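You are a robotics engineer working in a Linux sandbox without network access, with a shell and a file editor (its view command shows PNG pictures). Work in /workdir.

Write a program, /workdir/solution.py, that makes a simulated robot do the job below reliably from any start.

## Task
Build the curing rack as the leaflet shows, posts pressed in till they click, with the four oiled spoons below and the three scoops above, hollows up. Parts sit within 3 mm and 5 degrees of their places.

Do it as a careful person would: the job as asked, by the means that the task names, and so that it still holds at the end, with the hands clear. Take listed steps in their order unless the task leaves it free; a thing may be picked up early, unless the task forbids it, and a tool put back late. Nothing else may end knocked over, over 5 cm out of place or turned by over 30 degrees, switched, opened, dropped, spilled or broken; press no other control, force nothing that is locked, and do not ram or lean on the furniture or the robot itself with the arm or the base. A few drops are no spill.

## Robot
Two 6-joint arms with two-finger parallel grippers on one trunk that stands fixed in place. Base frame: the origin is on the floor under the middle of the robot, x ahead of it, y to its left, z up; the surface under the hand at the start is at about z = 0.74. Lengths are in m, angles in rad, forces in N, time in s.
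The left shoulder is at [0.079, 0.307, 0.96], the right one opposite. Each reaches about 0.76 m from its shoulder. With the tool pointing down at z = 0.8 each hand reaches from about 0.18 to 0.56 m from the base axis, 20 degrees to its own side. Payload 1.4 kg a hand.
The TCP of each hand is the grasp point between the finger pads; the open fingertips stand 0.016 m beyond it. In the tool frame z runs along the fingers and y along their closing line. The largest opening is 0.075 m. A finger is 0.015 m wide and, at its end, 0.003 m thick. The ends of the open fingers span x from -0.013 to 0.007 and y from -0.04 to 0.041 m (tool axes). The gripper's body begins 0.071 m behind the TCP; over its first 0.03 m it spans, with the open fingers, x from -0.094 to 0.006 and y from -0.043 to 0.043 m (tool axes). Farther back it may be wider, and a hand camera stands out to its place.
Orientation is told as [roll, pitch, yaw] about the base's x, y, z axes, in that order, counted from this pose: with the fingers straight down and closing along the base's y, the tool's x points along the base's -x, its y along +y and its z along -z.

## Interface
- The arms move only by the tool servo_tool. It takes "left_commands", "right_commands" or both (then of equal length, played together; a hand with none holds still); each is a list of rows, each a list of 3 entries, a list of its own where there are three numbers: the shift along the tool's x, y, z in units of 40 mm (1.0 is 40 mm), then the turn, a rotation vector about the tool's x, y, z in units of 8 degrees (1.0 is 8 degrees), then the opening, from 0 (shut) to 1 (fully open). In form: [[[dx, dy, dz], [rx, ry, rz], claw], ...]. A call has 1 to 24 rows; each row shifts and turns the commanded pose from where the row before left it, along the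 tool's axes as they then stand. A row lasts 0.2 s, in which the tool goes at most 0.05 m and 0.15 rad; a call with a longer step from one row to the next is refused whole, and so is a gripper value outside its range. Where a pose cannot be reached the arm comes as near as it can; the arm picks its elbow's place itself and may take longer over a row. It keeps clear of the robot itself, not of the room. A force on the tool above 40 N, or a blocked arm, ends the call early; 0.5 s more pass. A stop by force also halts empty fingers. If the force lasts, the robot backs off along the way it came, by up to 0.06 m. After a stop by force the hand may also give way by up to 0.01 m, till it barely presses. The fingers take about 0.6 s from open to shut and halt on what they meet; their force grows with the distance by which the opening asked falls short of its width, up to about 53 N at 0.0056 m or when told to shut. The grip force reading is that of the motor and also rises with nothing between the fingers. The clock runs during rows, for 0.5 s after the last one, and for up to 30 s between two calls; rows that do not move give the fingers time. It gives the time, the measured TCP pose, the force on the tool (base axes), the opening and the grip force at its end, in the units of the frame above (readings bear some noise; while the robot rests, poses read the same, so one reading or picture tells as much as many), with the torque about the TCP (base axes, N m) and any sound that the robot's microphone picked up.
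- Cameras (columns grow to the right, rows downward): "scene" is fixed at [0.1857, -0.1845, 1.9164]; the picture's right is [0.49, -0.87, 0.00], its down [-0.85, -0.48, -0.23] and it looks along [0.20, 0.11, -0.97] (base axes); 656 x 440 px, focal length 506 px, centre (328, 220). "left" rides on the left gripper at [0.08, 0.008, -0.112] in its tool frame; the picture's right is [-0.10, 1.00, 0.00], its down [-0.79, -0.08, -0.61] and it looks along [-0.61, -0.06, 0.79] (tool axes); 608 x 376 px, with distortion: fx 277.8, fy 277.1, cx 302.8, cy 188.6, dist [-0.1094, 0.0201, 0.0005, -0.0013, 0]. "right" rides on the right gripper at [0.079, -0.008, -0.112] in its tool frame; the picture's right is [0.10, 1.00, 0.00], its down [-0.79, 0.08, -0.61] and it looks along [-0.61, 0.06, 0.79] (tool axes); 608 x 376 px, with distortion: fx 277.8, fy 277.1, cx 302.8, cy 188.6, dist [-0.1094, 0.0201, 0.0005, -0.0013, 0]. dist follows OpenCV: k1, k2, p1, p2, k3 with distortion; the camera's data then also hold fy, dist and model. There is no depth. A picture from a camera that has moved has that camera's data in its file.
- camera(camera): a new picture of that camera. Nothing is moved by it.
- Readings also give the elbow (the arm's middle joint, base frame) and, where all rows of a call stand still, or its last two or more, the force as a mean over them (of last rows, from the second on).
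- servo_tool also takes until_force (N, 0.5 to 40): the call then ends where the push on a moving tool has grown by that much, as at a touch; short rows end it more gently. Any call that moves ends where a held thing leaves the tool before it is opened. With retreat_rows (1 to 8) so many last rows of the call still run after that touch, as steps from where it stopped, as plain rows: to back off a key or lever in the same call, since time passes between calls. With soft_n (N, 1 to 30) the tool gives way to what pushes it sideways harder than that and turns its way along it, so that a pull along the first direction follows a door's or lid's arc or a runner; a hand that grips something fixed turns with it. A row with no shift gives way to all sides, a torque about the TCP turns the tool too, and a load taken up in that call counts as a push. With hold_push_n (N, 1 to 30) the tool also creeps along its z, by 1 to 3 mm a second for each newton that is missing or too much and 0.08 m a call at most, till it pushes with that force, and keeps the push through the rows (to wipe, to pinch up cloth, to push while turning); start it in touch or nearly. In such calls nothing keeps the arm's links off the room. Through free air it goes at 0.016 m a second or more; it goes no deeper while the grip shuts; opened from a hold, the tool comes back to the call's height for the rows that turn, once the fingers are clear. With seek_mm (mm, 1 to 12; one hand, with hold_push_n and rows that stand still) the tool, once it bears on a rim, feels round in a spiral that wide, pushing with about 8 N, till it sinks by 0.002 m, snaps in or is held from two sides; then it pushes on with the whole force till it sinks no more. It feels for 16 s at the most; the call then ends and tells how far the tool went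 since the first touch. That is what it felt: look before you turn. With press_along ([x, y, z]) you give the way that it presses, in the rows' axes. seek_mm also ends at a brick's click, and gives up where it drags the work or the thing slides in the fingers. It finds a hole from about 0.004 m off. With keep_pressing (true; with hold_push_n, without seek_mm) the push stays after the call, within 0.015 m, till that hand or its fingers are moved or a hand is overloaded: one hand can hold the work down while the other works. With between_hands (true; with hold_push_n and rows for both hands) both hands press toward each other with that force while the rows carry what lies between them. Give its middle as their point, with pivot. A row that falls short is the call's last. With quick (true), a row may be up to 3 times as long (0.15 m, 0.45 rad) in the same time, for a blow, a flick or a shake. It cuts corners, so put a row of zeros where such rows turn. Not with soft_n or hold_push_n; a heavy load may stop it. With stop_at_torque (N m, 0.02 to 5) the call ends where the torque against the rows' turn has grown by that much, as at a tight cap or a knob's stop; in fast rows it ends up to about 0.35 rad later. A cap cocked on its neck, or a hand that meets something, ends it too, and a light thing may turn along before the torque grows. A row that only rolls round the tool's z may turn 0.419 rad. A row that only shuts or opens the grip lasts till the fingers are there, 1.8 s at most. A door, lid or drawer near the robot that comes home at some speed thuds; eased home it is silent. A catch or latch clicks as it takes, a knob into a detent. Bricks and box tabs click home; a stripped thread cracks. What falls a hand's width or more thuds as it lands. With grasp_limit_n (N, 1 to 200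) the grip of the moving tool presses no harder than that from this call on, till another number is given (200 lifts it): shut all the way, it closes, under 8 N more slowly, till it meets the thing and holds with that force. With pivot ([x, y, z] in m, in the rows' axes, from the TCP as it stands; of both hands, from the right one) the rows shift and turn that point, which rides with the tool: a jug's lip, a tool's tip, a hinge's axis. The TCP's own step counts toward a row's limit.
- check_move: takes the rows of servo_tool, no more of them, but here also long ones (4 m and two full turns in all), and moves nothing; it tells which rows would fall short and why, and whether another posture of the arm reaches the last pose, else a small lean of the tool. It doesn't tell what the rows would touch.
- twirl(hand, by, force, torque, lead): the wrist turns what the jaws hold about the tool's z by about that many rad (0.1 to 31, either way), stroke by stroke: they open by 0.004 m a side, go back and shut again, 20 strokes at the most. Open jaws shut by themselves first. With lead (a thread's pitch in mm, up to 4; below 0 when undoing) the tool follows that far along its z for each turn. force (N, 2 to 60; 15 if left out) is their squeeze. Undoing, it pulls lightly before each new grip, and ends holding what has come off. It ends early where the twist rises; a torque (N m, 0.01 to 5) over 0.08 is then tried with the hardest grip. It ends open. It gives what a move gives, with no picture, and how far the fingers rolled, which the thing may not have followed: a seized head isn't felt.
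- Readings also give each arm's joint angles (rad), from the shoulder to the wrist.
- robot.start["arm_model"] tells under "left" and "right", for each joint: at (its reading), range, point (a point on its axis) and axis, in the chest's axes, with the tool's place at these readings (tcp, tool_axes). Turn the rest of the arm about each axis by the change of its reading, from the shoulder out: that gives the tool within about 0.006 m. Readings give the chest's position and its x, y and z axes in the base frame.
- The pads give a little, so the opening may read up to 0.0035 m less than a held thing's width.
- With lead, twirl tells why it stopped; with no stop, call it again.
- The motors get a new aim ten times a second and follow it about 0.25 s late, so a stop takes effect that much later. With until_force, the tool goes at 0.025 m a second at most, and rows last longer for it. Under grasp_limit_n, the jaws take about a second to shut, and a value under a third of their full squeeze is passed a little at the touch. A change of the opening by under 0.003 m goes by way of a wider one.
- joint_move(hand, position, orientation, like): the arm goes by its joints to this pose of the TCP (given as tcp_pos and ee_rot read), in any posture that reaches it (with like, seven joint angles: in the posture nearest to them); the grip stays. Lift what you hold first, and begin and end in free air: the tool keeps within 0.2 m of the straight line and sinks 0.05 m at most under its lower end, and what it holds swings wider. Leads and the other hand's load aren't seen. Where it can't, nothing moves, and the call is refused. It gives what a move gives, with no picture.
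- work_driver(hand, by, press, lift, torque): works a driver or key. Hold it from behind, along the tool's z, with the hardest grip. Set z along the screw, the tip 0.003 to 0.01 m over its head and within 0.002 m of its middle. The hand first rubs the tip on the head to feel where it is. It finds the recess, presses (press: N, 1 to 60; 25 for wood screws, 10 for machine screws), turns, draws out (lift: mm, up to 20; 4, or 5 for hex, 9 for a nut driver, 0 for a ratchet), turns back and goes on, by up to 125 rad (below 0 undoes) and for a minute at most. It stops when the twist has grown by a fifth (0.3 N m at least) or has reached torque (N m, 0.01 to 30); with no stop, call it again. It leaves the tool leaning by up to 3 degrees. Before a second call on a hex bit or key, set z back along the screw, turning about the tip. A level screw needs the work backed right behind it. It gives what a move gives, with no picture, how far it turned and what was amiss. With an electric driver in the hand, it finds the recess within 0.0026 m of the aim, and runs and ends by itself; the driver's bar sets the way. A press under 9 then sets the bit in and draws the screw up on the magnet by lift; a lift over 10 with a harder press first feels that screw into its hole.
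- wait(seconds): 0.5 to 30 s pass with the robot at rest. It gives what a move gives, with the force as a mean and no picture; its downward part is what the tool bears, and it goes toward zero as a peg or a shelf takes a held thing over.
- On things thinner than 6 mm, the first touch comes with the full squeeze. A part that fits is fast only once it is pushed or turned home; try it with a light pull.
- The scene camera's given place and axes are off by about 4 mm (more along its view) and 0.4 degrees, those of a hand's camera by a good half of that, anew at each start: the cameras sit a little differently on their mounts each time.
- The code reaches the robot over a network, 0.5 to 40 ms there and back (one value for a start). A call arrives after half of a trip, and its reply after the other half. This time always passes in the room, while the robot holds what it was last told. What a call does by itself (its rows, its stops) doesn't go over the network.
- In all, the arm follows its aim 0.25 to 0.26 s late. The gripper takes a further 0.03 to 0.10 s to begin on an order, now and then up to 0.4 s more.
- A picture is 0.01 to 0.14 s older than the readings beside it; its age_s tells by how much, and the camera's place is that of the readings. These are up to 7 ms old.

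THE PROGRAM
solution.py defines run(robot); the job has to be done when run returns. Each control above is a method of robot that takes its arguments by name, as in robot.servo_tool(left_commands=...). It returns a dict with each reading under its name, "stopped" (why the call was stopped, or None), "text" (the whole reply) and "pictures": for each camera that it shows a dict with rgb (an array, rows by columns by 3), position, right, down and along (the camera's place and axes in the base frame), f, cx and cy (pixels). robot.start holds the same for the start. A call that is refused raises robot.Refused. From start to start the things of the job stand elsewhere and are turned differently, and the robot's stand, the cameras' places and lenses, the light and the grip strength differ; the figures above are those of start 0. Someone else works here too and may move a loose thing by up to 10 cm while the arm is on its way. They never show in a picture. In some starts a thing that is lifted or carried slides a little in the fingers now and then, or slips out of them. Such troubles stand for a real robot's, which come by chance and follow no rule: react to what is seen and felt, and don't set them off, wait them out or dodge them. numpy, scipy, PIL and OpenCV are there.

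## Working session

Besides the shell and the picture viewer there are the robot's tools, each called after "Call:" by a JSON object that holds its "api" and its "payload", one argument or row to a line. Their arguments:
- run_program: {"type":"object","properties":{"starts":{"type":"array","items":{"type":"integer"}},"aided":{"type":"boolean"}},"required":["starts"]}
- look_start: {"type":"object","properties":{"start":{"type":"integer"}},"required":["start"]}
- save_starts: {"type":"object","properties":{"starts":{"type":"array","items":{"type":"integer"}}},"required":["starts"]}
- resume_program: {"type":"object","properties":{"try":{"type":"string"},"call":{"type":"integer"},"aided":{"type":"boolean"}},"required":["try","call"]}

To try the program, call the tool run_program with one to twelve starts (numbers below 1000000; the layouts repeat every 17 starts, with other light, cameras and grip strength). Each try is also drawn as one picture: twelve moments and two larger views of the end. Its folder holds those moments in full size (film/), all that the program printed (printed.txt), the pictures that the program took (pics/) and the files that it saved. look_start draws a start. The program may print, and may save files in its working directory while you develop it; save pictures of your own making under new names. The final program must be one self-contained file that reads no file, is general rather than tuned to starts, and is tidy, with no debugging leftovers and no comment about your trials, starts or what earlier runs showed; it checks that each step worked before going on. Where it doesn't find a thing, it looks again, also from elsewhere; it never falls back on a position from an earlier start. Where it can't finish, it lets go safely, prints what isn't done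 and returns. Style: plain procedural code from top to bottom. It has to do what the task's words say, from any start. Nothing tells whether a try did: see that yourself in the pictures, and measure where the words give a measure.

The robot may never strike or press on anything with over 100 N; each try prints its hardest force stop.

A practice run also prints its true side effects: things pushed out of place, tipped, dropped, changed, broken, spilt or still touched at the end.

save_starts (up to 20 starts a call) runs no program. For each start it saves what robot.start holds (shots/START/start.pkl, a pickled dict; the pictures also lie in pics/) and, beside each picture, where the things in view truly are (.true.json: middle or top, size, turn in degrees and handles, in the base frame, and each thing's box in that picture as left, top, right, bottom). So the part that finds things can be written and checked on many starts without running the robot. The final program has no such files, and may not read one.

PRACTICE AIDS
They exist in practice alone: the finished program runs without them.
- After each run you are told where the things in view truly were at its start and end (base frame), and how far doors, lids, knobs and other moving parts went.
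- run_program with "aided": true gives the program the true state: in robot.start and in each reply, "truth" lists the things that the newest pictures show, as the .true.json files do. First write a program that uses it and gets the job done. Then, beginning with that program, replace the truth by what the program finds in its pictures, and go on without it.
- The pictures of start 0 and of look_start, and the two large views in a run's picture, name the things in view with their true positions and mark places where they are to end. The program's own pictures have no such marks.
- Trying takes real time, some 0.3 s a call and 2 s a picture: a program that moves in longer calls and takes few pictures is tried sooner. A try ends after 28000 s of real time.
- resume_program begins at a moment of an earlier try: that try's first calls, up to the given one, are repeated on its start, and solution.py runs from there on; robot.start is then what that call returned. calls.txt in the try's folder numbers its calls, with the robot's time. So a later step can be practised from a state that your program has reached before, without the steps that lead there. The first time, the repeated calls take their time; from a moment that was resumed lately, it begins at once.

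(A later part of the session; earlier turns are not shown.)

```bash
cd /workdir; cat src/60_move* src/70_watch*
```

```text
# ---------------------------------------------------------------- moving the arms

STIFFNESS = np.array([360, 360, 360, 10, 10, 10]) * 1000.0
SWEEP = np.array([500, 500, 400, 280, 200, 120])
STILL = [[0.0, 0.0, 0.0], [0.0, 0.0, 0.0]]
SAFE_GAP = 14.0
BEARING_FORCE = 13.0
PARK = {hand: aim(260, 340 * side, 280, 10 * side, 10) for hand, side in SIDE.items()}


def call(state, hand, rows, **options):
    """Sends rows to one arm and takes the readings. Tells whether they ran to their end."""
    tool = state["tools"][hand]
    for i in range(0, len(rows), 24):
        reply = state["robot"].servo_tool(**{hand + "_commands": rows[i:i + 24]}, **options)
        take_readings(state, reply)
        listen(state, reply)
        barred = "out of reach" in reply["text"]
        if reply["stopped"] or barred:
            tool.update(command=read_pose(reply, hand), aim=tool["angles"])
            tool["barred"] += [tool["pose"][:3, 3]] * barred
            return False
    return True


def drive(state, hand, postures, pace, free=True, **options):
    """Moves an arm through postures, at most pace mm a row. Tells whether nothing stopped it.

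    In free air the move is reckoned from where the arm stands, which makes up for its lag;
    in touch with something, from where it was last sent.
    """
    tool = state["tools"][hand]
    path = [tool["angles"] if free else tool["aim"]]
    for posture in postures:
        angles = readings_for(tool, posture)
        path += list(np.linspace(path[-1], angles, int(abs(angles - path[-1]).max() / 0.02) + 2)[1:])
    path = np.array(path)
    poses = joint_frames(tool["base"], path)[-1]
    turns = Rotation.from_matrix((inverse(poses[:-1]) @ poses[1:])[:, :3, :3]).magnitude()
    effort = np.maximum(length(np.diff(poses[:, :3, 3], axis=0)) / pace, turns / min(0.135, pace / 200))
    effort = np.r_[0, np.cumsum(effort + 1e-9)]
    speeds = np.ones(int(effort[-1]) + 3)
    speeds[[1, -2, 0, -1]] = 0.7, 0.7, 0.3, 0.3
    marks = np.r_[0, np.cumsum(speeds)] / speeds.sum() * effort[-1]
    poses = joint_frames(tool["base"], np.stack([np.interp(marks, effort, joint) for joint in path.T], -1))[-1]
    poses[:, :3, :3] = poses[:, :3, :3] @ (poses[0, :3, :3].T @ tool["command"][:3, :3])
    steps = [twist_of(step) for step in inverse(poses[:-1]) @ poses[1:]]
    rows = [[list(s[:3] / 40), list(s[3:] / (8 * DEG)), tool["claw"]] for s in steps]
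    tool.update(command=poses[-1], aim=path[-1])
    return call(state, hand, rows + [STILL + [tool["claw"]]], **options)


def set_claw(state, hand, opening, **options):
    tool = state["tools"][hand]
    tool["claw"] = float(np.clip(opening / 75, 0, 1))
    return call(state, hand, [STILL + [tool["claw"]]] * 2, **options)


def straight(tool, start, end):
    """The postures along a straight line between two tool poses, as far as it is within reach."""
    twist = twist_of(inverse(start) @ end)
    count = int(max(length(twist[:3]) / 7, length(twist[3:]) / 0.04)) + 1
    angles, slack = reach_for(tool, np.array([start @ motion(twist * k / count) for k in range(count + 1)]))
    within = np.logical_and.accumulate(slack >= min(slack[0] - 0.002, 0.02))
    return angles[within]


def working_point(tool):
    """The point in the tool's axes whose place matters most: the foot of its load, if it has one."""
    return tool["held"]["pose"][:3, 3] if tool["held"] else np.zeros(3)


def slide(state, hand, pose, pace=15.0, free=True, **options):
    """Moves the tool along a straight line. Tells whether nothing stopped it."""
    tool = state["tools"][hand]
    start = joint_frames(true_base(tool), true_angles(tool) + (not free) * (tool["aim"] - tool["angles"]))[-1]
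    postures = straight(tool, start, pose)
    return drive(state, hand, postures[min(1, len(postures) - 1):], pace, free, **options)


def nudge(state, hand, offset, spin=(0, 0, 0), pace=5.0):
    """Shifts the working point from where it stands, and turns the tool about it."""
    tool = state["tools"][hand]
    point = tool["pose"] @ shift(*working_point(tool))
    change = shift(*point[:3, 3]) @ motion(np.r_[offset, spin]) @ shift(*-point[:3, 3])
    return slide(state, hand, change @ tool["pose"], pace)


def borne(state, hand):
    """Whether something pushes the tool up harder than the friction of the joints would."""
    return state["reply"][hand + "_wrist_force"][2] > BEARING_FORCE


def lower(state, hand, pose):
    """Goes down to a tool pose in short steps that keep the working point on its line, till something bears it."""
    tool = state["tools"][hand]
    for _ in range(int(miss(tool, pose)[2] / 4) + 3):
        x, y, z = miss(tool, pose)
        if z < 0.8 or not nudge(state, hand, [-x / 2, -y / 2, -min(z, 4)], -0.5 * askew(tool, pose)):
            break
        if borne(state, hand) or askew(tool, pose, 2)[:2].any():
            break


def miss(tool, pose):
    """How far the working point is from where it would be at a tool pose."""
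    return ((tool["pose"] - pose) @ np.r_[working_point(tool), 1])[:3]


def askew(tool, pose, leeway=1.0):
    """How far the tool is turned from a pose, about those of the table's axes where it is too far."""
    turned = twist_of(tool["pose"] @ inverse(pose))[3:]
    long_load = tool["held"] is not None and tool["held"]["kind"] in COMBS
    return turned * (abs(turned) > leeway * DEG * np.array([1.3, 1.3, 0.45 if long_load else 1.3]))


def aligned(tool, pose, within, leeway=1.0):
    return length(miss(tool, pose) * [1, 1, 0.5]) < within * leeway and not askew(tool, pose, leeway).any()


def settle(state, hand, pose, within):
    """Corrects the tool's place in small moves till it is aligned with a pose.

    The joints stick and then jump, so a move makes up for only a share of the miss.
    The share grows along an axis in which the arm doesn't yield.
    """
    tool = state["tools"][hand]
    if length(miss(tool, pose)) > 6 or askew(tool, pose, 2).any():
        slide(state, hand, pose, 5)
    axes, shares, last = turn(2, tool["angles"][0])[:3, :3], np.full(3, 0.5), np.zeros(3)
    for _ in range(10):
        off = miss(tool, pose) @ axes
        shares = np.select([off * last > 0.6 * last ** 2, off * last < 0], [np.minimum(1.5 * shares, 1.3), 0.4], shares)
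        last = off
        if borne(state, hand):
            nudge(state, hand, [0, 0, 3])
            break
        if aligned(tool, pose, within) or not nudge(state, hand, -axes @ (shares * off), -0.8 * askew(tool, pose)):
            break


def swing(start, end):
    return np.linspace(start, end, int(abs(end - start) @ SWEEP / 22) + 2)


def margins(state, tool, postures):
    """The least room that the arm and its load have in each posture."""
    opening = tool["opening"] if tool["held"] else 75 * tool["claw"]
    return np.minimum(*clearance(state, tool, postures, opening, load=tool["held"]))


def ways_out(state, tool, pose):
    """Paths from a tool pose to open space: straight up, then lifting the shoulder."""
    column = straight(tool, pose, shift(z=180) @ pose)
    rooms = margins(state, tool, column)
    fine = np.logical_and.accumulate(rooms >= min(rooms[0] - 3, 6))
    ways = []
    for top in sorted({min(i, fine.sum() - 1) for i in (0, 4, 9, 16, 26)}):
        for lift in (0, 0.15, 0.35, 0.6):
            arc = swing(column[top], column[top] - [0, lift, 0, 0, 0, 0])[1:]
            gaps = margins(state, tool, arc)
            if gaps[-1] >= SAFE_GAP and gaps.min() >= min(rooms[top] - 0.5, SAFE_GAP):
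                ways.append(np.vstack([column[:top + 1], arc]))
    return ways


def plan_route(state, tool, pose):
    """Postures that take the arm and its load to a tool pose with room to spare, or None."""
    def span(*postures):
        return length(np.diff(np.vstack(postures), axis=0) * SWEEP).sum()

    def clear(start, end):
        return margins(state, tool, swing(start, end)).min() >= SAFE_GAP

    outs, ins = ways_out(state, tool, tool["pose"]), [way[::-1] for way in ways_out(state, tool, pose)]
    pairs = sorted(((out, back) for out in outs for back in ins), key=lambda pair: span(*pair))
    for out, back in pairs[:12] + pairs[12::max(1, len(pairs) // 40)]:
        if clear(out[-1], back[0]):
            return np.vstack([out, back])
    for _ in range(150 * bool(pairs)):
        out, back = pairs[state["random"].integers(len(pairs))]
        via = (out[-1] + back[0]) / 2 + state["random"].normal(0, 0.35, 6) - [0, 0.3, 0, 0, 0, 0]
        if reach_for(tool, joint_frames(true_base(tool), via)[-1])[1] > 0.1 and clear(out[-1], via) and clear(via, back[0]):
            return np.vstack([out, via, back])
    return None


def travel(state, hand, pose, opening=None):
    """Takes an arm to a tool pose, after parking the other one. Tells whether it got there."""
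    tool = state["tools"][hand]
    if pose is not PARK[hand] and length(state["tools"][OTHER[hand]]["pose"][:3, 3] - PARK[OTHER[hand]][:3, 3]) > 40:
        travel(state, OTHER[hand], PARK[OTHER[hand]])
    if opening is not None:
        tool["claw"] = min(opening / 75, 1)
    route = plan_route(state, tool, pose)
    if route is None:
        return False
    tight = np.flatnonzero(margins(state, tool, route) >= SAFE_GAP)[-1]
    if drive(state, hand, route[1:tight + 1], 28.0 if tool["held"] else 40.0) and drive(state, hand, route[tight:], 15.0):
        return length(tool["pose"][:3, 3] - pose[:3, 3]) < 12
    if holds(state, hand):
        look(state, hand, [tool["held"]])
    return False


def photograph(state, hand):
    reply = state["robot"].camera(camera=hand)
    listen(state, reply)
    return new_view(state, hand, reply["pictures"][hand])


# ---------------------------------------------------------------- keeping track

DRIFT_SIGMA = np.array([0.1, 0.1, 0.05, 0.03 * DEG, 0.03 * DEG, 0.05 * DEG])
NUDGE_SIGMA = np.array([5, 5, 0.05, 0.02 * DEG, 0.02 * DEG, 4 * DEG])
TUMBLE_SIGMA = np.array([4, 4, 3, 6 * DEG, 6 * DEG, 5 * DEG])
GRIP_SIGMA = np.array([0.7, 0.3, 0.8, 0.7 * DEG, 1 * DEG, 1 * DEG])
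SLIP_SIGMA = np.array([5, 0.3, 5, 1.5 * DEG, 9 * DEG, 1.5 * DEG])
LEAN_SIGMA = np.array([0.1, 0.1, 0.1, 2.5 * DEG, 2.5 * DEG, 0])
SURVEY = {
    "left": [(440, 40, 190, 60, -20), (440, 40, 230, -30, 15), (480, 160, 230, -120, -20),
             (400, 460, 230, -30, 0), (240, 460, 230, -30, -20), (360, 460, 280, 30, 15),
             (440, 400, 280, 60, 15), (400, 340, 280, 120, -20)],
    "right": [(360, 40, 230, -60, -20), (480, -260, 190, 90, -20), (400, -260, 280, 120, -20),
              (280, -380, 280, 30, 15), (280, -320, 230, 0, -10), (480, -320, 280, 0, 15),
              (400, -380, 280, -60, 15), (400, -380, 280, -120, -20)]}
OUTLOOKS = aim(*grid(np.arange(200, 561, 45), np.arange(-560, 561, 70), (130, 190, 250),
                     np.arange(-120, 121, 30), (-20, 0, 20)))


def middle_of(thing):
    shape = SHAPES[thing["kind"]]
    return apply(world_pose(thing), (shape["low"] + shape["high"])[None] / 2)[0]


def allow_for_a_move(state, thing, size=1.0):
    """Loosens a thing in the ways in which it can have moved."""
    if in_hand(thing):
        loosen(state, thing, size * SLIP_SIGMA, thing["parent"]["pose"])
    elif thing["kind"] == "post" and thing["parent"]:
        loosen(state, thing, size * LEAN_SIGMA)
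    else:
        flat = thing["parent"] is None and thing["kind"] not in CARVED and thing["pose"][2, 2] > 0.999
        loosen(state, thing, size * (NUDGE_SIGMA if flat else TUMBLE_SIGMA), shift(*middle_of(thing)))


def forget(state, thing):
    state["lost"].append(middle_of(thing) * [1, 1, 0])
    remove_thing(state, thing)


def holds(state, hand):
    """Whether the hand still has its load; if not, the load counts as lost."""
    tool = state["tools"][hand]
    if tool["held"] and tool["opening"] < 4:
        forget(state, tool["held"])
        tool["held"] = None
    return tool["held"] is not None


def measure_moved(state, thing, view):
    """Fits a thing as having moved; a load that fits badly is also tried as swung round.

    Gives the best fit and the pose that it begins from.
    """
    start, tries = thing["pose"], []
    for angle in (0, -12, 12, -25, 25, -40, 40):
        thing["pose"] = turn(1, angle * DEG) @ start
        tries.append((measure(state, thing, view, size_sigma=0.012 * in_hand(thing)), thing["pose"]))
        if not in_hand(thing) or support_of(tries[-1][0]) > (0.7 if angle else 0.55):
            break
    thing["pose"] = start
    return max(tries, key=lambda entry: support_of(entry[0]) * evidence_of(entry[0]))


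def support_of(fit):
    return fit["support"] if fit else 0


def evidence_of(fit):
    """The length of outline, in pixels, that a picture bears out."""
    return fit["support"] * fit["shown"] if fit else 0


def reconsider(state, thing, view):
    """Decides whether a thing has stayed, has moved a little or is gone. Gives how well it fits."""
    carved_load = in_hand(thing) and thing["kind"] in CARVED
    stayed, covariance = measure(state, thing, view, size_sigma=0.04 * carved_load), state["covariance"].copy()
    allow_for_a_move(state, thing)
    moved, start = measure_moved(state, thing, view)
    if support_of(moved) > max(0.55, support_of(stayed) + 0.13) and evidence_of(moved) > max(40, evidence_of(stayed)):
        thing["pose"] = start
        accept(state, moved)
        ground(state, thing)
    else:
        state["covariance"] = covariance
        if support_of(stayed) > 0.45:
            accept(state, stayed)
    support = max(support_of(stayed), support_of(moved))
    if thing is state["board"]:
        return support if stayed and stayed["shown"] > 200 else None
    like, unlike = presence(state, thing, view)
    if unlike > max(15, like) and support < 0.55 and not in_hand(thing) and not thing["fast"]:
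        forget(state, thing)
    return support


def look(state, hand, focus=()):
    """Takes a picture and brings the estimate in line with it.

    A thing that fits badly, or is in focus, is also tried as having moved.
    """
    tool, board, view = state["tools"][hand], state["board"], photograph(state, hand)
    camera = world_pose(tool["camera"])
    shown = []
    for thing, pose in stage(state, view):
        if thing["slot"] is not None and thing["kind"] != "leaflet":
            points = apply(inverse(camera) @ pose, SHAPES[thing["kind"]]["points"])
            size = (in_picture(view, project(view, points), 3) / length(points) * (length(points) < 520)).sum()
            if size > 0.05:
                shown.append((-size, len(shown), thing))
    for finger in tool["fingers"] * (tool["opening"] > 55):
        fit = measure(state, finger, view)
        if support_of(fit) > 0.45:
            accept(state, fit)
    doubtful, rack_stands = [], False
    for _, _, thing in sorted(shown):
        loosen(state, thing, DRIFT_SIGMA * (0.3 if thing["fast"] or in_hand(thing) else 1))
        fit = None if is_among(thing, focus) or in_hand(thing) else measure(state, thing, view)
        if support_of(fit) > 0.6 and fit["surprise"] < 20:
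            accept(state, fit)
            rack_stands |= is_among(board, (thing, thing["parent"])) and fit["shown"] > 100
        elif is_among(thing, focus) or in_hand(thing):
            doubtful.append(thing)
        elif fit and fit["shown"] > 60 and (thing["kind"] == "post" or not thing["fast"]):
            doubtful.append(thing)
    board["adrift"] &= not rack_stands
    for thing in sorted(doubtful, key=lambda t: t["parent"] is not None):
        if is_among(thing, state["things"]) and not (thing["parent"] is board and board["adrift"]):
            support = reconsider(state, thing, view)
            if thing is board and support is not None:
                board["adrift"] = support < 0.4 and not rack_stands
    return view


def look_at(state, point, count, distance=260.0, focus=()):
    """Pictures of a point from several sides, by whichever hand sees it best."""
    options = []
    for hand, tool in state["tools"].items():
        eyes = OUTLOOKS @ tool["mount"]
        x, y, z = apply(inverse(eyes), point[None])[:, 0].T
        x, y, sight = x / np.maximum(z, 1), y / np.maximum(z, 1), point - eyes[:, :3, 3]
        costs = (x / 0.5) ** 2 + ((y + 0.25) / 0.2) ** 2 + ((length(sight) - distance) / 70) ** 2
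        costs += 8 * (1 + unit(sight)[:, 2]) + 2 * (length(tool["pose"][:3, 3] - PARK[hand][:3, 3]) < 40)
        costs += 0.5 * strain(tool, OUTLOOKS, 0)[1] + length(OUTLOOKS[:, :3, 3] - tool["pose"][:3, 3]) / 300
        costs += state["random"].uniform(0, 1, len(costs))
        best = np.argsort(costs)[:200]
        best = best[costs[best] < np.inf]
        best = best[margins(state, tool, reach_for(tool, OUTLOOKS[best])[0]) >= SAFE_GAP] if len(best) else best
        options += [[costs[i], hand, OUTLOOKS[i], unit(sight[i])] for i in best]
    views = []
    for _ in range(min(count + 3, len(options))):
        _, hand, pose, sight = min(options, key=lambda option: option[0])
        for option in options:
            option[0] += 8 * np.exp(-(length(option[3] - sight) / 0.4) ** 2) + 2 * (option[1] != hand)
        if travel(state, hand, pose, None if state["tools"][hand]["held"] else 75):
            views.append(look(state, hand, focus))
        if len(views) == count:
            break
    return views


def survey(state):
    """Pictures of the whole table, taken from high above it."""
    views = []
    for hand, places in SURVEY.items():
        tool = state["tools"][hand]
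        for pose in [aim(*place) for place in places]:
            if "field" in state:
                if travel(state, hand, pose, None if tool["held"] else 75):
                    views.append(look(state, hand))
            else:
                drive(state, hand, [reach_for(tool, pose)[0]], 45)
                views.append(photograph(state, hand))
        if "field" not in state:
            drive(state, hand, [reach_for(tool, PARK[hand])[0]], 45)
    return views


def identify(state, views):
    """Finds a board that was moved, and the missing things, in some views."""
    if state["board"]["adrift"] and find_board(state, views, 2):
        state["board"]["adrift"] = False
    if missing(state) and views:
        find_parts(state, views, True)
    take_readings(state, state["reply"])


def look_for(state, kind):
    """Looks for lost things where they were last, and all over the table if one of a kind stays missing."""
    views = []
    spots = state["lost"] + [middle_of(state["board"])] * int(state["board"]["adrift"])
    for i, spot in enumerate(spots):
        if all(length(spot - earlier) > 80 for earlier in spots[:i]):
            views += look_at(state, spot, 3, 330)
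    state["lost"] = []
    identify(state, views)
    if (state["board"]["adrift"] or kind in missing(state)) and state["surveys"] < 4:
        state["surveys"] += 1
        identify(state, views + survey(state))
```

```bash
cd /workdir; cat src/80_handle* src/90_run*
```

```text
# ---------------------------------------------------------------- handling parts

HOVER = 4.0
COMB_SWING_SIGMA = np.array([0.5, 0, 1, 0, 4 * DEG, 0])


def squared(kind, pose, pinch):
    """The pose in the tool that a thing takes as the fingers shut on it at pinch (in its own axes)."""
    if kind in ("post", "spacer"):
        pose = pose @ turn(2, np.arctan2(-pose[1, 0], pose[1, 1]))
    across = pose[:3, 1] * np.sign(pose[1, 1])
    axis = np.cross(across, [0, 1, 0])
    point = apply(pose, pinch[None])[0]
    turned = motion(np.r_[0, 0, 0, unit(axis) * np.arcsin(min(length(axis), 1))])
    return shift(point[0], 0, point[2]) @ turned @ shift(*-point) @ pose


def rise(state, hand, least):
    """Goes straight up out of a contact by at least so much, and on till the hand and its load are clear."""
    tool = state["tools"][hand]
    start = tool["pose"]
    column = straight(tool, start, shift(z=130) @ start)
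    heights = joint_frames(true_base(tool), column)[-1][:, 2, 3] - start[2, 3]
    clear = (heights >= least) & (margins(state, tool, column) > 9)
    height = heights[clear.argmax()] if clear.any() else min(heights[-1], least + 60)
    slide(state, hand, shift(z=3) @ start, 8, False)
    slide(state, hand, shift(z=height) @ start, 12, False)


def pick(state, choice):
    """Picks a thing up. Tells whether the hand holds it."""
    hand, thing = choice["hand"], choice["thing"]
    tool, kind, planned = state["tools"][hand], thing["kind"], world_pose(thing)
    carved = kind in CARVED

    def grasp(height):
        return shift(z=height) @ world_pose(thing) @ choice["grip"]

    def still_there():
        look(state, hand, [thing])
        change = twist_of(inverse(planned @ choice["grip"]) @ grasp(0))
        return is_among(thing, state["things"]) and length(change / np.repeat([6, 12 * DEG], 3)) < 1

    top = apply(planned, SHAPES[kind]["corners"])[:, 2].max()
    height = min(top + 30 - grasp(0)[2, 3], 60)
    if not travel(state, hand, grasp(height), choice["opening"]) or not still_there():
        return False
    slide(state, hand, grasp(height - 5))
    if slide(state, hand, grasp(0), until_force=24) and still_there() and length(miss(tool, grasp(0))) < 8:
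        settle(state, hand, grasp(0), 1.5)
        set_claw(state, hand, 0)
        if tool["opening"] > 4 and abs(tool["opening"] - choice["width"]) < 6:
            pose = squared(kind, inverse(tool["pose"]) @ world_pose(thing), choice["pinch"])
            set_pose(state, thing, tool["pose"] @ pose, tool, GRIP_SIGMA, tool["pose"])
            if carved or choice["skewed"]:
                loosen(state, thing, np.array([0.5, 0.5, 1.5, 6 * DEG, 2 * DEG, 2 * DEG]) if carved else GRIP_SIGMA)
            tool["held"], thing["fast"] = thing, False
        else:
            set_claw(state, hand, choice["opening"])
            allow_for_a_move(state, thing)
    rise(state, hand, 30 if tool["held"] else height)
    if holds(state, hand):
        look(state, hand, [thing])
    return holds(state, hand)


def carry_pose(tool, goal, height):
    """The tool pose that has the load so high over a goal."""
    return shift(z=height) @ goal_pose(goal) @ inverse(tool["held"]["pose"])


def height_over(thing, goal):
    """How high a thing is over a goal; for a comb, at its higher end."""
    ends = np.array([[-122, 0, 0], [122, 0, 0]]) * (thing["kind"] in COMBS)
    return apply(world_pose(thing), ends)[:, 2].max() - goal_pose(goal)[2, 3]


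def line_up(state, hand, goal, height):
    """Looks and corrects till the load hangs at a height over a goal. Tells whether it does."""
    tool = state["tools"][hand]
    within = {"spacer": 1.2, "spoon": 0.9}.get(goal["kind"], 0.7) if goal["parent"] else 3.0
    for attempt in range(5):
        if not holds(state, hand):
            return False
        look(state, hand, [tool["held"], state["board"]])
        pose = carry_pose(tool, goal, height)
        if state["board"]["adrift"] or reach_for(tool, pose)[1] < 0.02 or length(miss(tool, pose)[:2]) > 25:
            return False
        if aligned(tool, pose, within, 1.1 + 0.3 * attempt):
            return True
        settle(state, hand, pose, within)
    return False


def feel(state, hand, goal):
    """How high the load is over a goal while it may be bearing on something, which bends the arm."""
    tool = state["tools"][hand]
    unsettle(state, tool, size=4)
    if tool["held"]["kind"] in COMBS:
        loosen(state, tool["held"], COMB_SWING_SIGMA, tool["pose"])
    look(state, hand, [tool["held"], state["board"]])
    unsettle(state, tool)
    return height_over(tool["held"], goal)


def engage(state, hand, goal):
    """Gets a post into its hole, or a comb or spacer onto the posts. Tells whether it is in."""
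    tool = state["tools"][hand]
    thing, entry = tool["held"], goal["entry"]
    stages = {"post": [(8, 2.5)], "spacer": [(11, 5)]}.get(goal["kind"], [(10, 4.5), (22, 12)])
    for attempt in range(6):
        aimed = dict(goal, pose=shift(*state["random"].normal(0, 1.2 * (attempt > 1), 2)) @ goal["pose"])
        allow_for_a_move(state, thing, 0.15)
        if not line_up(state, hand, aimed, entry + HOVER):
            return False
        snaps = state["snaps"]
        for depth, enough in stages:
            lower(state, hand, carry_pose(tool, aimed, entry - depth))
            if not holds(state, hand):
                return False
            if state["snaps"] == snaps and feel(state, hand, goal) > entry - enough:
                break
        else:
            return True
        if thing["kind"] == "post":
            allow_for_a_move(state, thing, 0.3)
            touch(state, thing, world_pose(thing)[:3, 3], BOARD_TOP)
            look(state, hand)
        slide(state, hand, carry_pose(tool, aimed, max(height_over(thing, goal), entry)), 5, False)
        slide(state, hand, carry_pose(tool, aimed, entry + 12), 8, False)
    return False


def press(state, hand, goal):
    """Pushes the post in the hand home with growing force, keeping it upright, till it clicks."""
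    tool, snaps = state["tools"][hand], state["snaps"]
    for forces in ((7, 11, 15, 19, 23), (14, 21, 27, 33)):
        angles = reach_for(tool, carry_pose(tool, goal, POST_TRAVEL - 1))[0]
        give = levers(joint_frames(true_base(tool), angles), goal_pose(goal)[:3, 3])[:, 2] / STIFFNESS
        for force in forces:
            if not drive(state, hand, [angles - force * give], 10, False) or state["snaps"] > snaps:
                break
        if not holds(state, hand):
            break
        drive(state, hand, [reach_for(tool, carry_pose(tool, goal, 0))[0]], 10, False)
        if state["snaps"] > snaps or feel(state, hand, goal) > goal["entry"] - 2.5:
            break


def plug(state, hand, goal):
    """Sets the post in the hand into a hole and, if the goal says so, presses it home. Tells whether it is in."""
    tool, snaps = state["tools"][hand], state["snaps"]
    if not engage(state, hand, goal):
        return False
    slide(state, hand, carry_pose(tool, goal, POST_TRAVEL), 8, False)
    if holds(state, hand) and goal["press"] and state["snaps"] == snaps:
        press(state, hand, goal)
    if not holds(state, hand):
        return False
    tool["held"]["fast"] = state["snaps"] > snaps
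    return tool["held"]["fast"] or feel(state, hand, goal) < goal["entry"] - 2.5


def thread(state, hand, goal):
    """Slides the comb or spacer in the hand down the posts. Tells whether it is on them."""
    tool = state["tools"][hand]
    if not engage(state, hand, goal):
        return False
    for _ in range(3):
        slide(state, hand, carry_pose(tool, goal, 0), 8, False, until_force=24)
        if not holds(state, hand):
            return False
        height = feel(state, hand, goal)
        if height < 8:
            tool["held"]["fast"] = True
            break
        slide(state, hand, carry_pose(tool, goal, height), 5, False)
    return holds(state, hand)


def lay(state, hand, goal):
    """Lowers the thing in the hand onto the table, the board or its notches. Tells whether it is down."""
    tool = state["tools"][hand]
    bedded = goal["parent"] and goal["kind"] in CARVED
    if not line_up(state, hand, goal, goal["entry"] + HOVER):
        return False
    for _ in range(3):
        if bedded:
            lower(state, hand, carry_pose(tool, goal, 3.5))
            if not line_up(state, hand, goal, 3.5):
                return False
        lower(state, hand, carry_pose(tool, goal, 0))
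        if not bedded or not holds(state, hand) or length(miss(tool, carry_pose(tool, goal, 0))[:2]) < 1.2:
            break
    return holds(state, hand) and feel(state, hand, goal) < 9


def put(state, hand, goal):
    """Sets the thing in the hand down at a goal and lets go. Tells whether it did."""
    tool = state["tools"][hand]
    thing = tool["held"]
    if not travel(state, hand, carry_pose(tool, goal, goal["entry"] + 14)) or not holds(state, hand):
        return False
    if not (plug if thing["kind"] == "post" else thread if goal["threaded"] else lay)(state, hand, goal):
        if tool["held"] and height_over(thing, goal) < goal["entry"] + 2:
            rise(state, hand, 20)
        return False
    pose, sigma = goal_pose(goal), np.repeat([0.4, 0.5 * DEG] if thing["fast"] else [1.2, 2 * DEG], 3)
    if not goal["threaded"]:
        pose = shift(*(world_pose(thing) - pose)[:2, 3]) @ pose
        sigma[[2, 4]] = 0.4, 0.5 * DEG
    elif not thing["fast"]:
        pose = shift(z=POST_TRAVEL) @ pose if thing["kind"] == "post" else world_pose(thing)
    set_claw(state, hand, tool["opening"] + 10)
    tool["held"] = None
    set_pose(state, thing, pose, goal["parent"], sigma)
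    if goal["parent"]:
        loosen(state, state["board"], NUDGE_SIGMA / 4)
    rise(state, hand, 35)
    look(state, hand, [thing, state["board"]])
    return True


def deliver(state, hand, goal):
    """Takes the thing in the hand to its goal, or to a stopover if this grip won't do."""
    tool = state["tools"][hand]
    thing, reluctance = tool["held"], 0
    for _ in range(6):
        if state["board"]["adrift"]:
            look_for(state, None)
        if not holds(state, hand):
            return
        grip, place = inverse(thing["pose"])[None], goal
        costs = put_costs(state, hand, thing, goal, grip, 4)[0]
        if costs.min() + reluctance > REGRIP_COST + 8:
            cost, _, _, spot = plan_stopover(state, thing, goal, [(hand, grip, np.zeros(1))])
            if cost + REGRIP_COST < costs.min() + reluctance:
                place, costs = spot, put_costs(state, hand, thing, spot, grip, 4)[0]
        if costs.min() == np.inf:
            break
        costs += state["random"].uniform(0, min(reluctance, 4), len(costs))
        if put(state, hand, dict(place, pose=place["pose"] @ GRIPS[thing["kind"]]["spins"][costs.argmin()])):
            return
        reluctance += 12
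    set_aside(state, hand)


def set_aside(state, hand):
    """Puts the load down on any free spot of the table."""
    tool = state["tools"][hand]
    for _ in range(3):
        if not holds(state, hand):
            return
        thing = tool["held"]
        spots = table_spots(state, thing)
        spots = [spots[i] for i in state["random"].permutation(len(spots))[:60]]
        costs = [put_costs(state, hand, thing, spot, inverse(thing["pose"])[None], 4)[0] for spot in spots]
        if spots and np.min(costs) < np.inf:
            i, spin = np.unravel_index(np.argmin(costs), np.shape(costs))
            put(state, hand, dict(spots[i], pose=spots[i]["pose"] @ GRIPS[thing["kind"]]["spins"][spin]))
    if holds(state, hand):
        slide(state, hand, shift(z=-lowest_point(thing["kind"], world_pose(thing))[2]) @ tool["pose"], until_force=18)
        set_claw(state, hand, tool["opening"] + 15)
        forget(state, thing)
        tool["held"] = None
        rise(state, hand, 60)


# ---------------------------------------------------------------- the job

def misplacement(thing, goal):
    """How far a thing is from sitting at a goal: the distance of its middle, and the angle in degrees."""
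    shape, offsets = SHAPES[goal["kind"]], inverse(goal_pose(goal) @ GRIPS[goal["kind"]]["spins"]) @ world_pose(thing)
    angles = Rotation.from_matrix(offsets[:, :3, :3]).magnitude()
    offset, middle = offsets[angles.argmin()], (shape["low"] + shape["high"]) / 2
    angle = np.arccos(min(offset[2, 2], 1)) if goal["kind"] in ("post", "spacer") else angles.min()
    return length(apply(offset, middle[None])[0] - middle), angle / DEG


def is_done(state, goal):
    """Whether a part sits at a goal. Parts on the posts cannot be off by a little, so they get more leeway."""
    thing = occupant(state, goal, 15)
    if thing is None or goal["kind"] == "post":
        return bool(thing and thing["fast"])
    distance, angle = misplacement(thing, goal)
    limits = np.array([4.5, 9] if goal["threaded"] else [2.1, 4.2]) * (1 + 0.15 * thing["failures"])
    return distance < limits[0] and angle < limits[1]


def do_step(state, goals):
    """Puts the parts of one step of the leaflet in place and checks them. Tells whether they all sit well."""
    kind = goals[0]["kind"]
    for _ in range(3 * len(goals) + 6):
        if state["lost"] or state["board"]["adrift"] or kind in missing(state):
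            look_for(state, kind)
        if all(is_done(state, goal) for goal in goals):
            parts = [occupant(state, goal, 15) for goal in goals]
            look_at(state, np.mean([middle_of(part) for part in parts], 0), 1 if goals[0]["threaded"] else 2, focus=parts)
        waiting = [goal for goal in goals if not is_done(state, goal)]
        if not waiting:
            for part in parts:
                part["fast"] = True
            return True
        waiting.sort(key=lambda goal: kind == "post" or occupant(state, goal, 15) is None)
        settled = [occupant(state, goal, 15) for goal in goals if is_done(state, goal)]
        things = [thing for thing in things_of(state, kind) if not is_among(thing, settled)]
        if occupant(state, waiting[0], 15):
            things = [occupant(state, waiting[0], 15)]
            things[0]["failures"] += 1
        choice = plan_fetch(state, things, waiting) if things else None
        if choice is None:
            for thing in things[:2]:
                look_at(state, middle_of(thing), 2, 200, [thing])
        elif pick(state, choice):
            deliver(state, choice["hand"], waiting[0])
        else:
            choice["thing"]["failures"] += 1
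    return False


def run(robot):
    state = new_state(robot)
    steps = job_steps(state["board"])
    for hand, tool in state["tools"].items():
        drive(state, hand, [reach_for(tool, PARK[hand])[0]], 45)
    views = survey(state)
    if not take_stock(state, views):
        views = survey(state)
        if not take_stock(state, views):
            print("Nothing is done: the board was not found.")
            return
    if missing(state):
        find_parts(state, views, True)
    map_obstacles(state, views)
    take_readings(state, state["reply"])
    for goals in steps:
        if not do_step(state, goals):
            break
    for hand in SIDE:
        travel(state, hand, PARK[hand])
    undone = [goal["kind"] for goals in steps for goal in goals if not is_done(state, goal)]
    print("Not in place: " + ", ".join(undone) + "." if undone else "The rack is built.")
```

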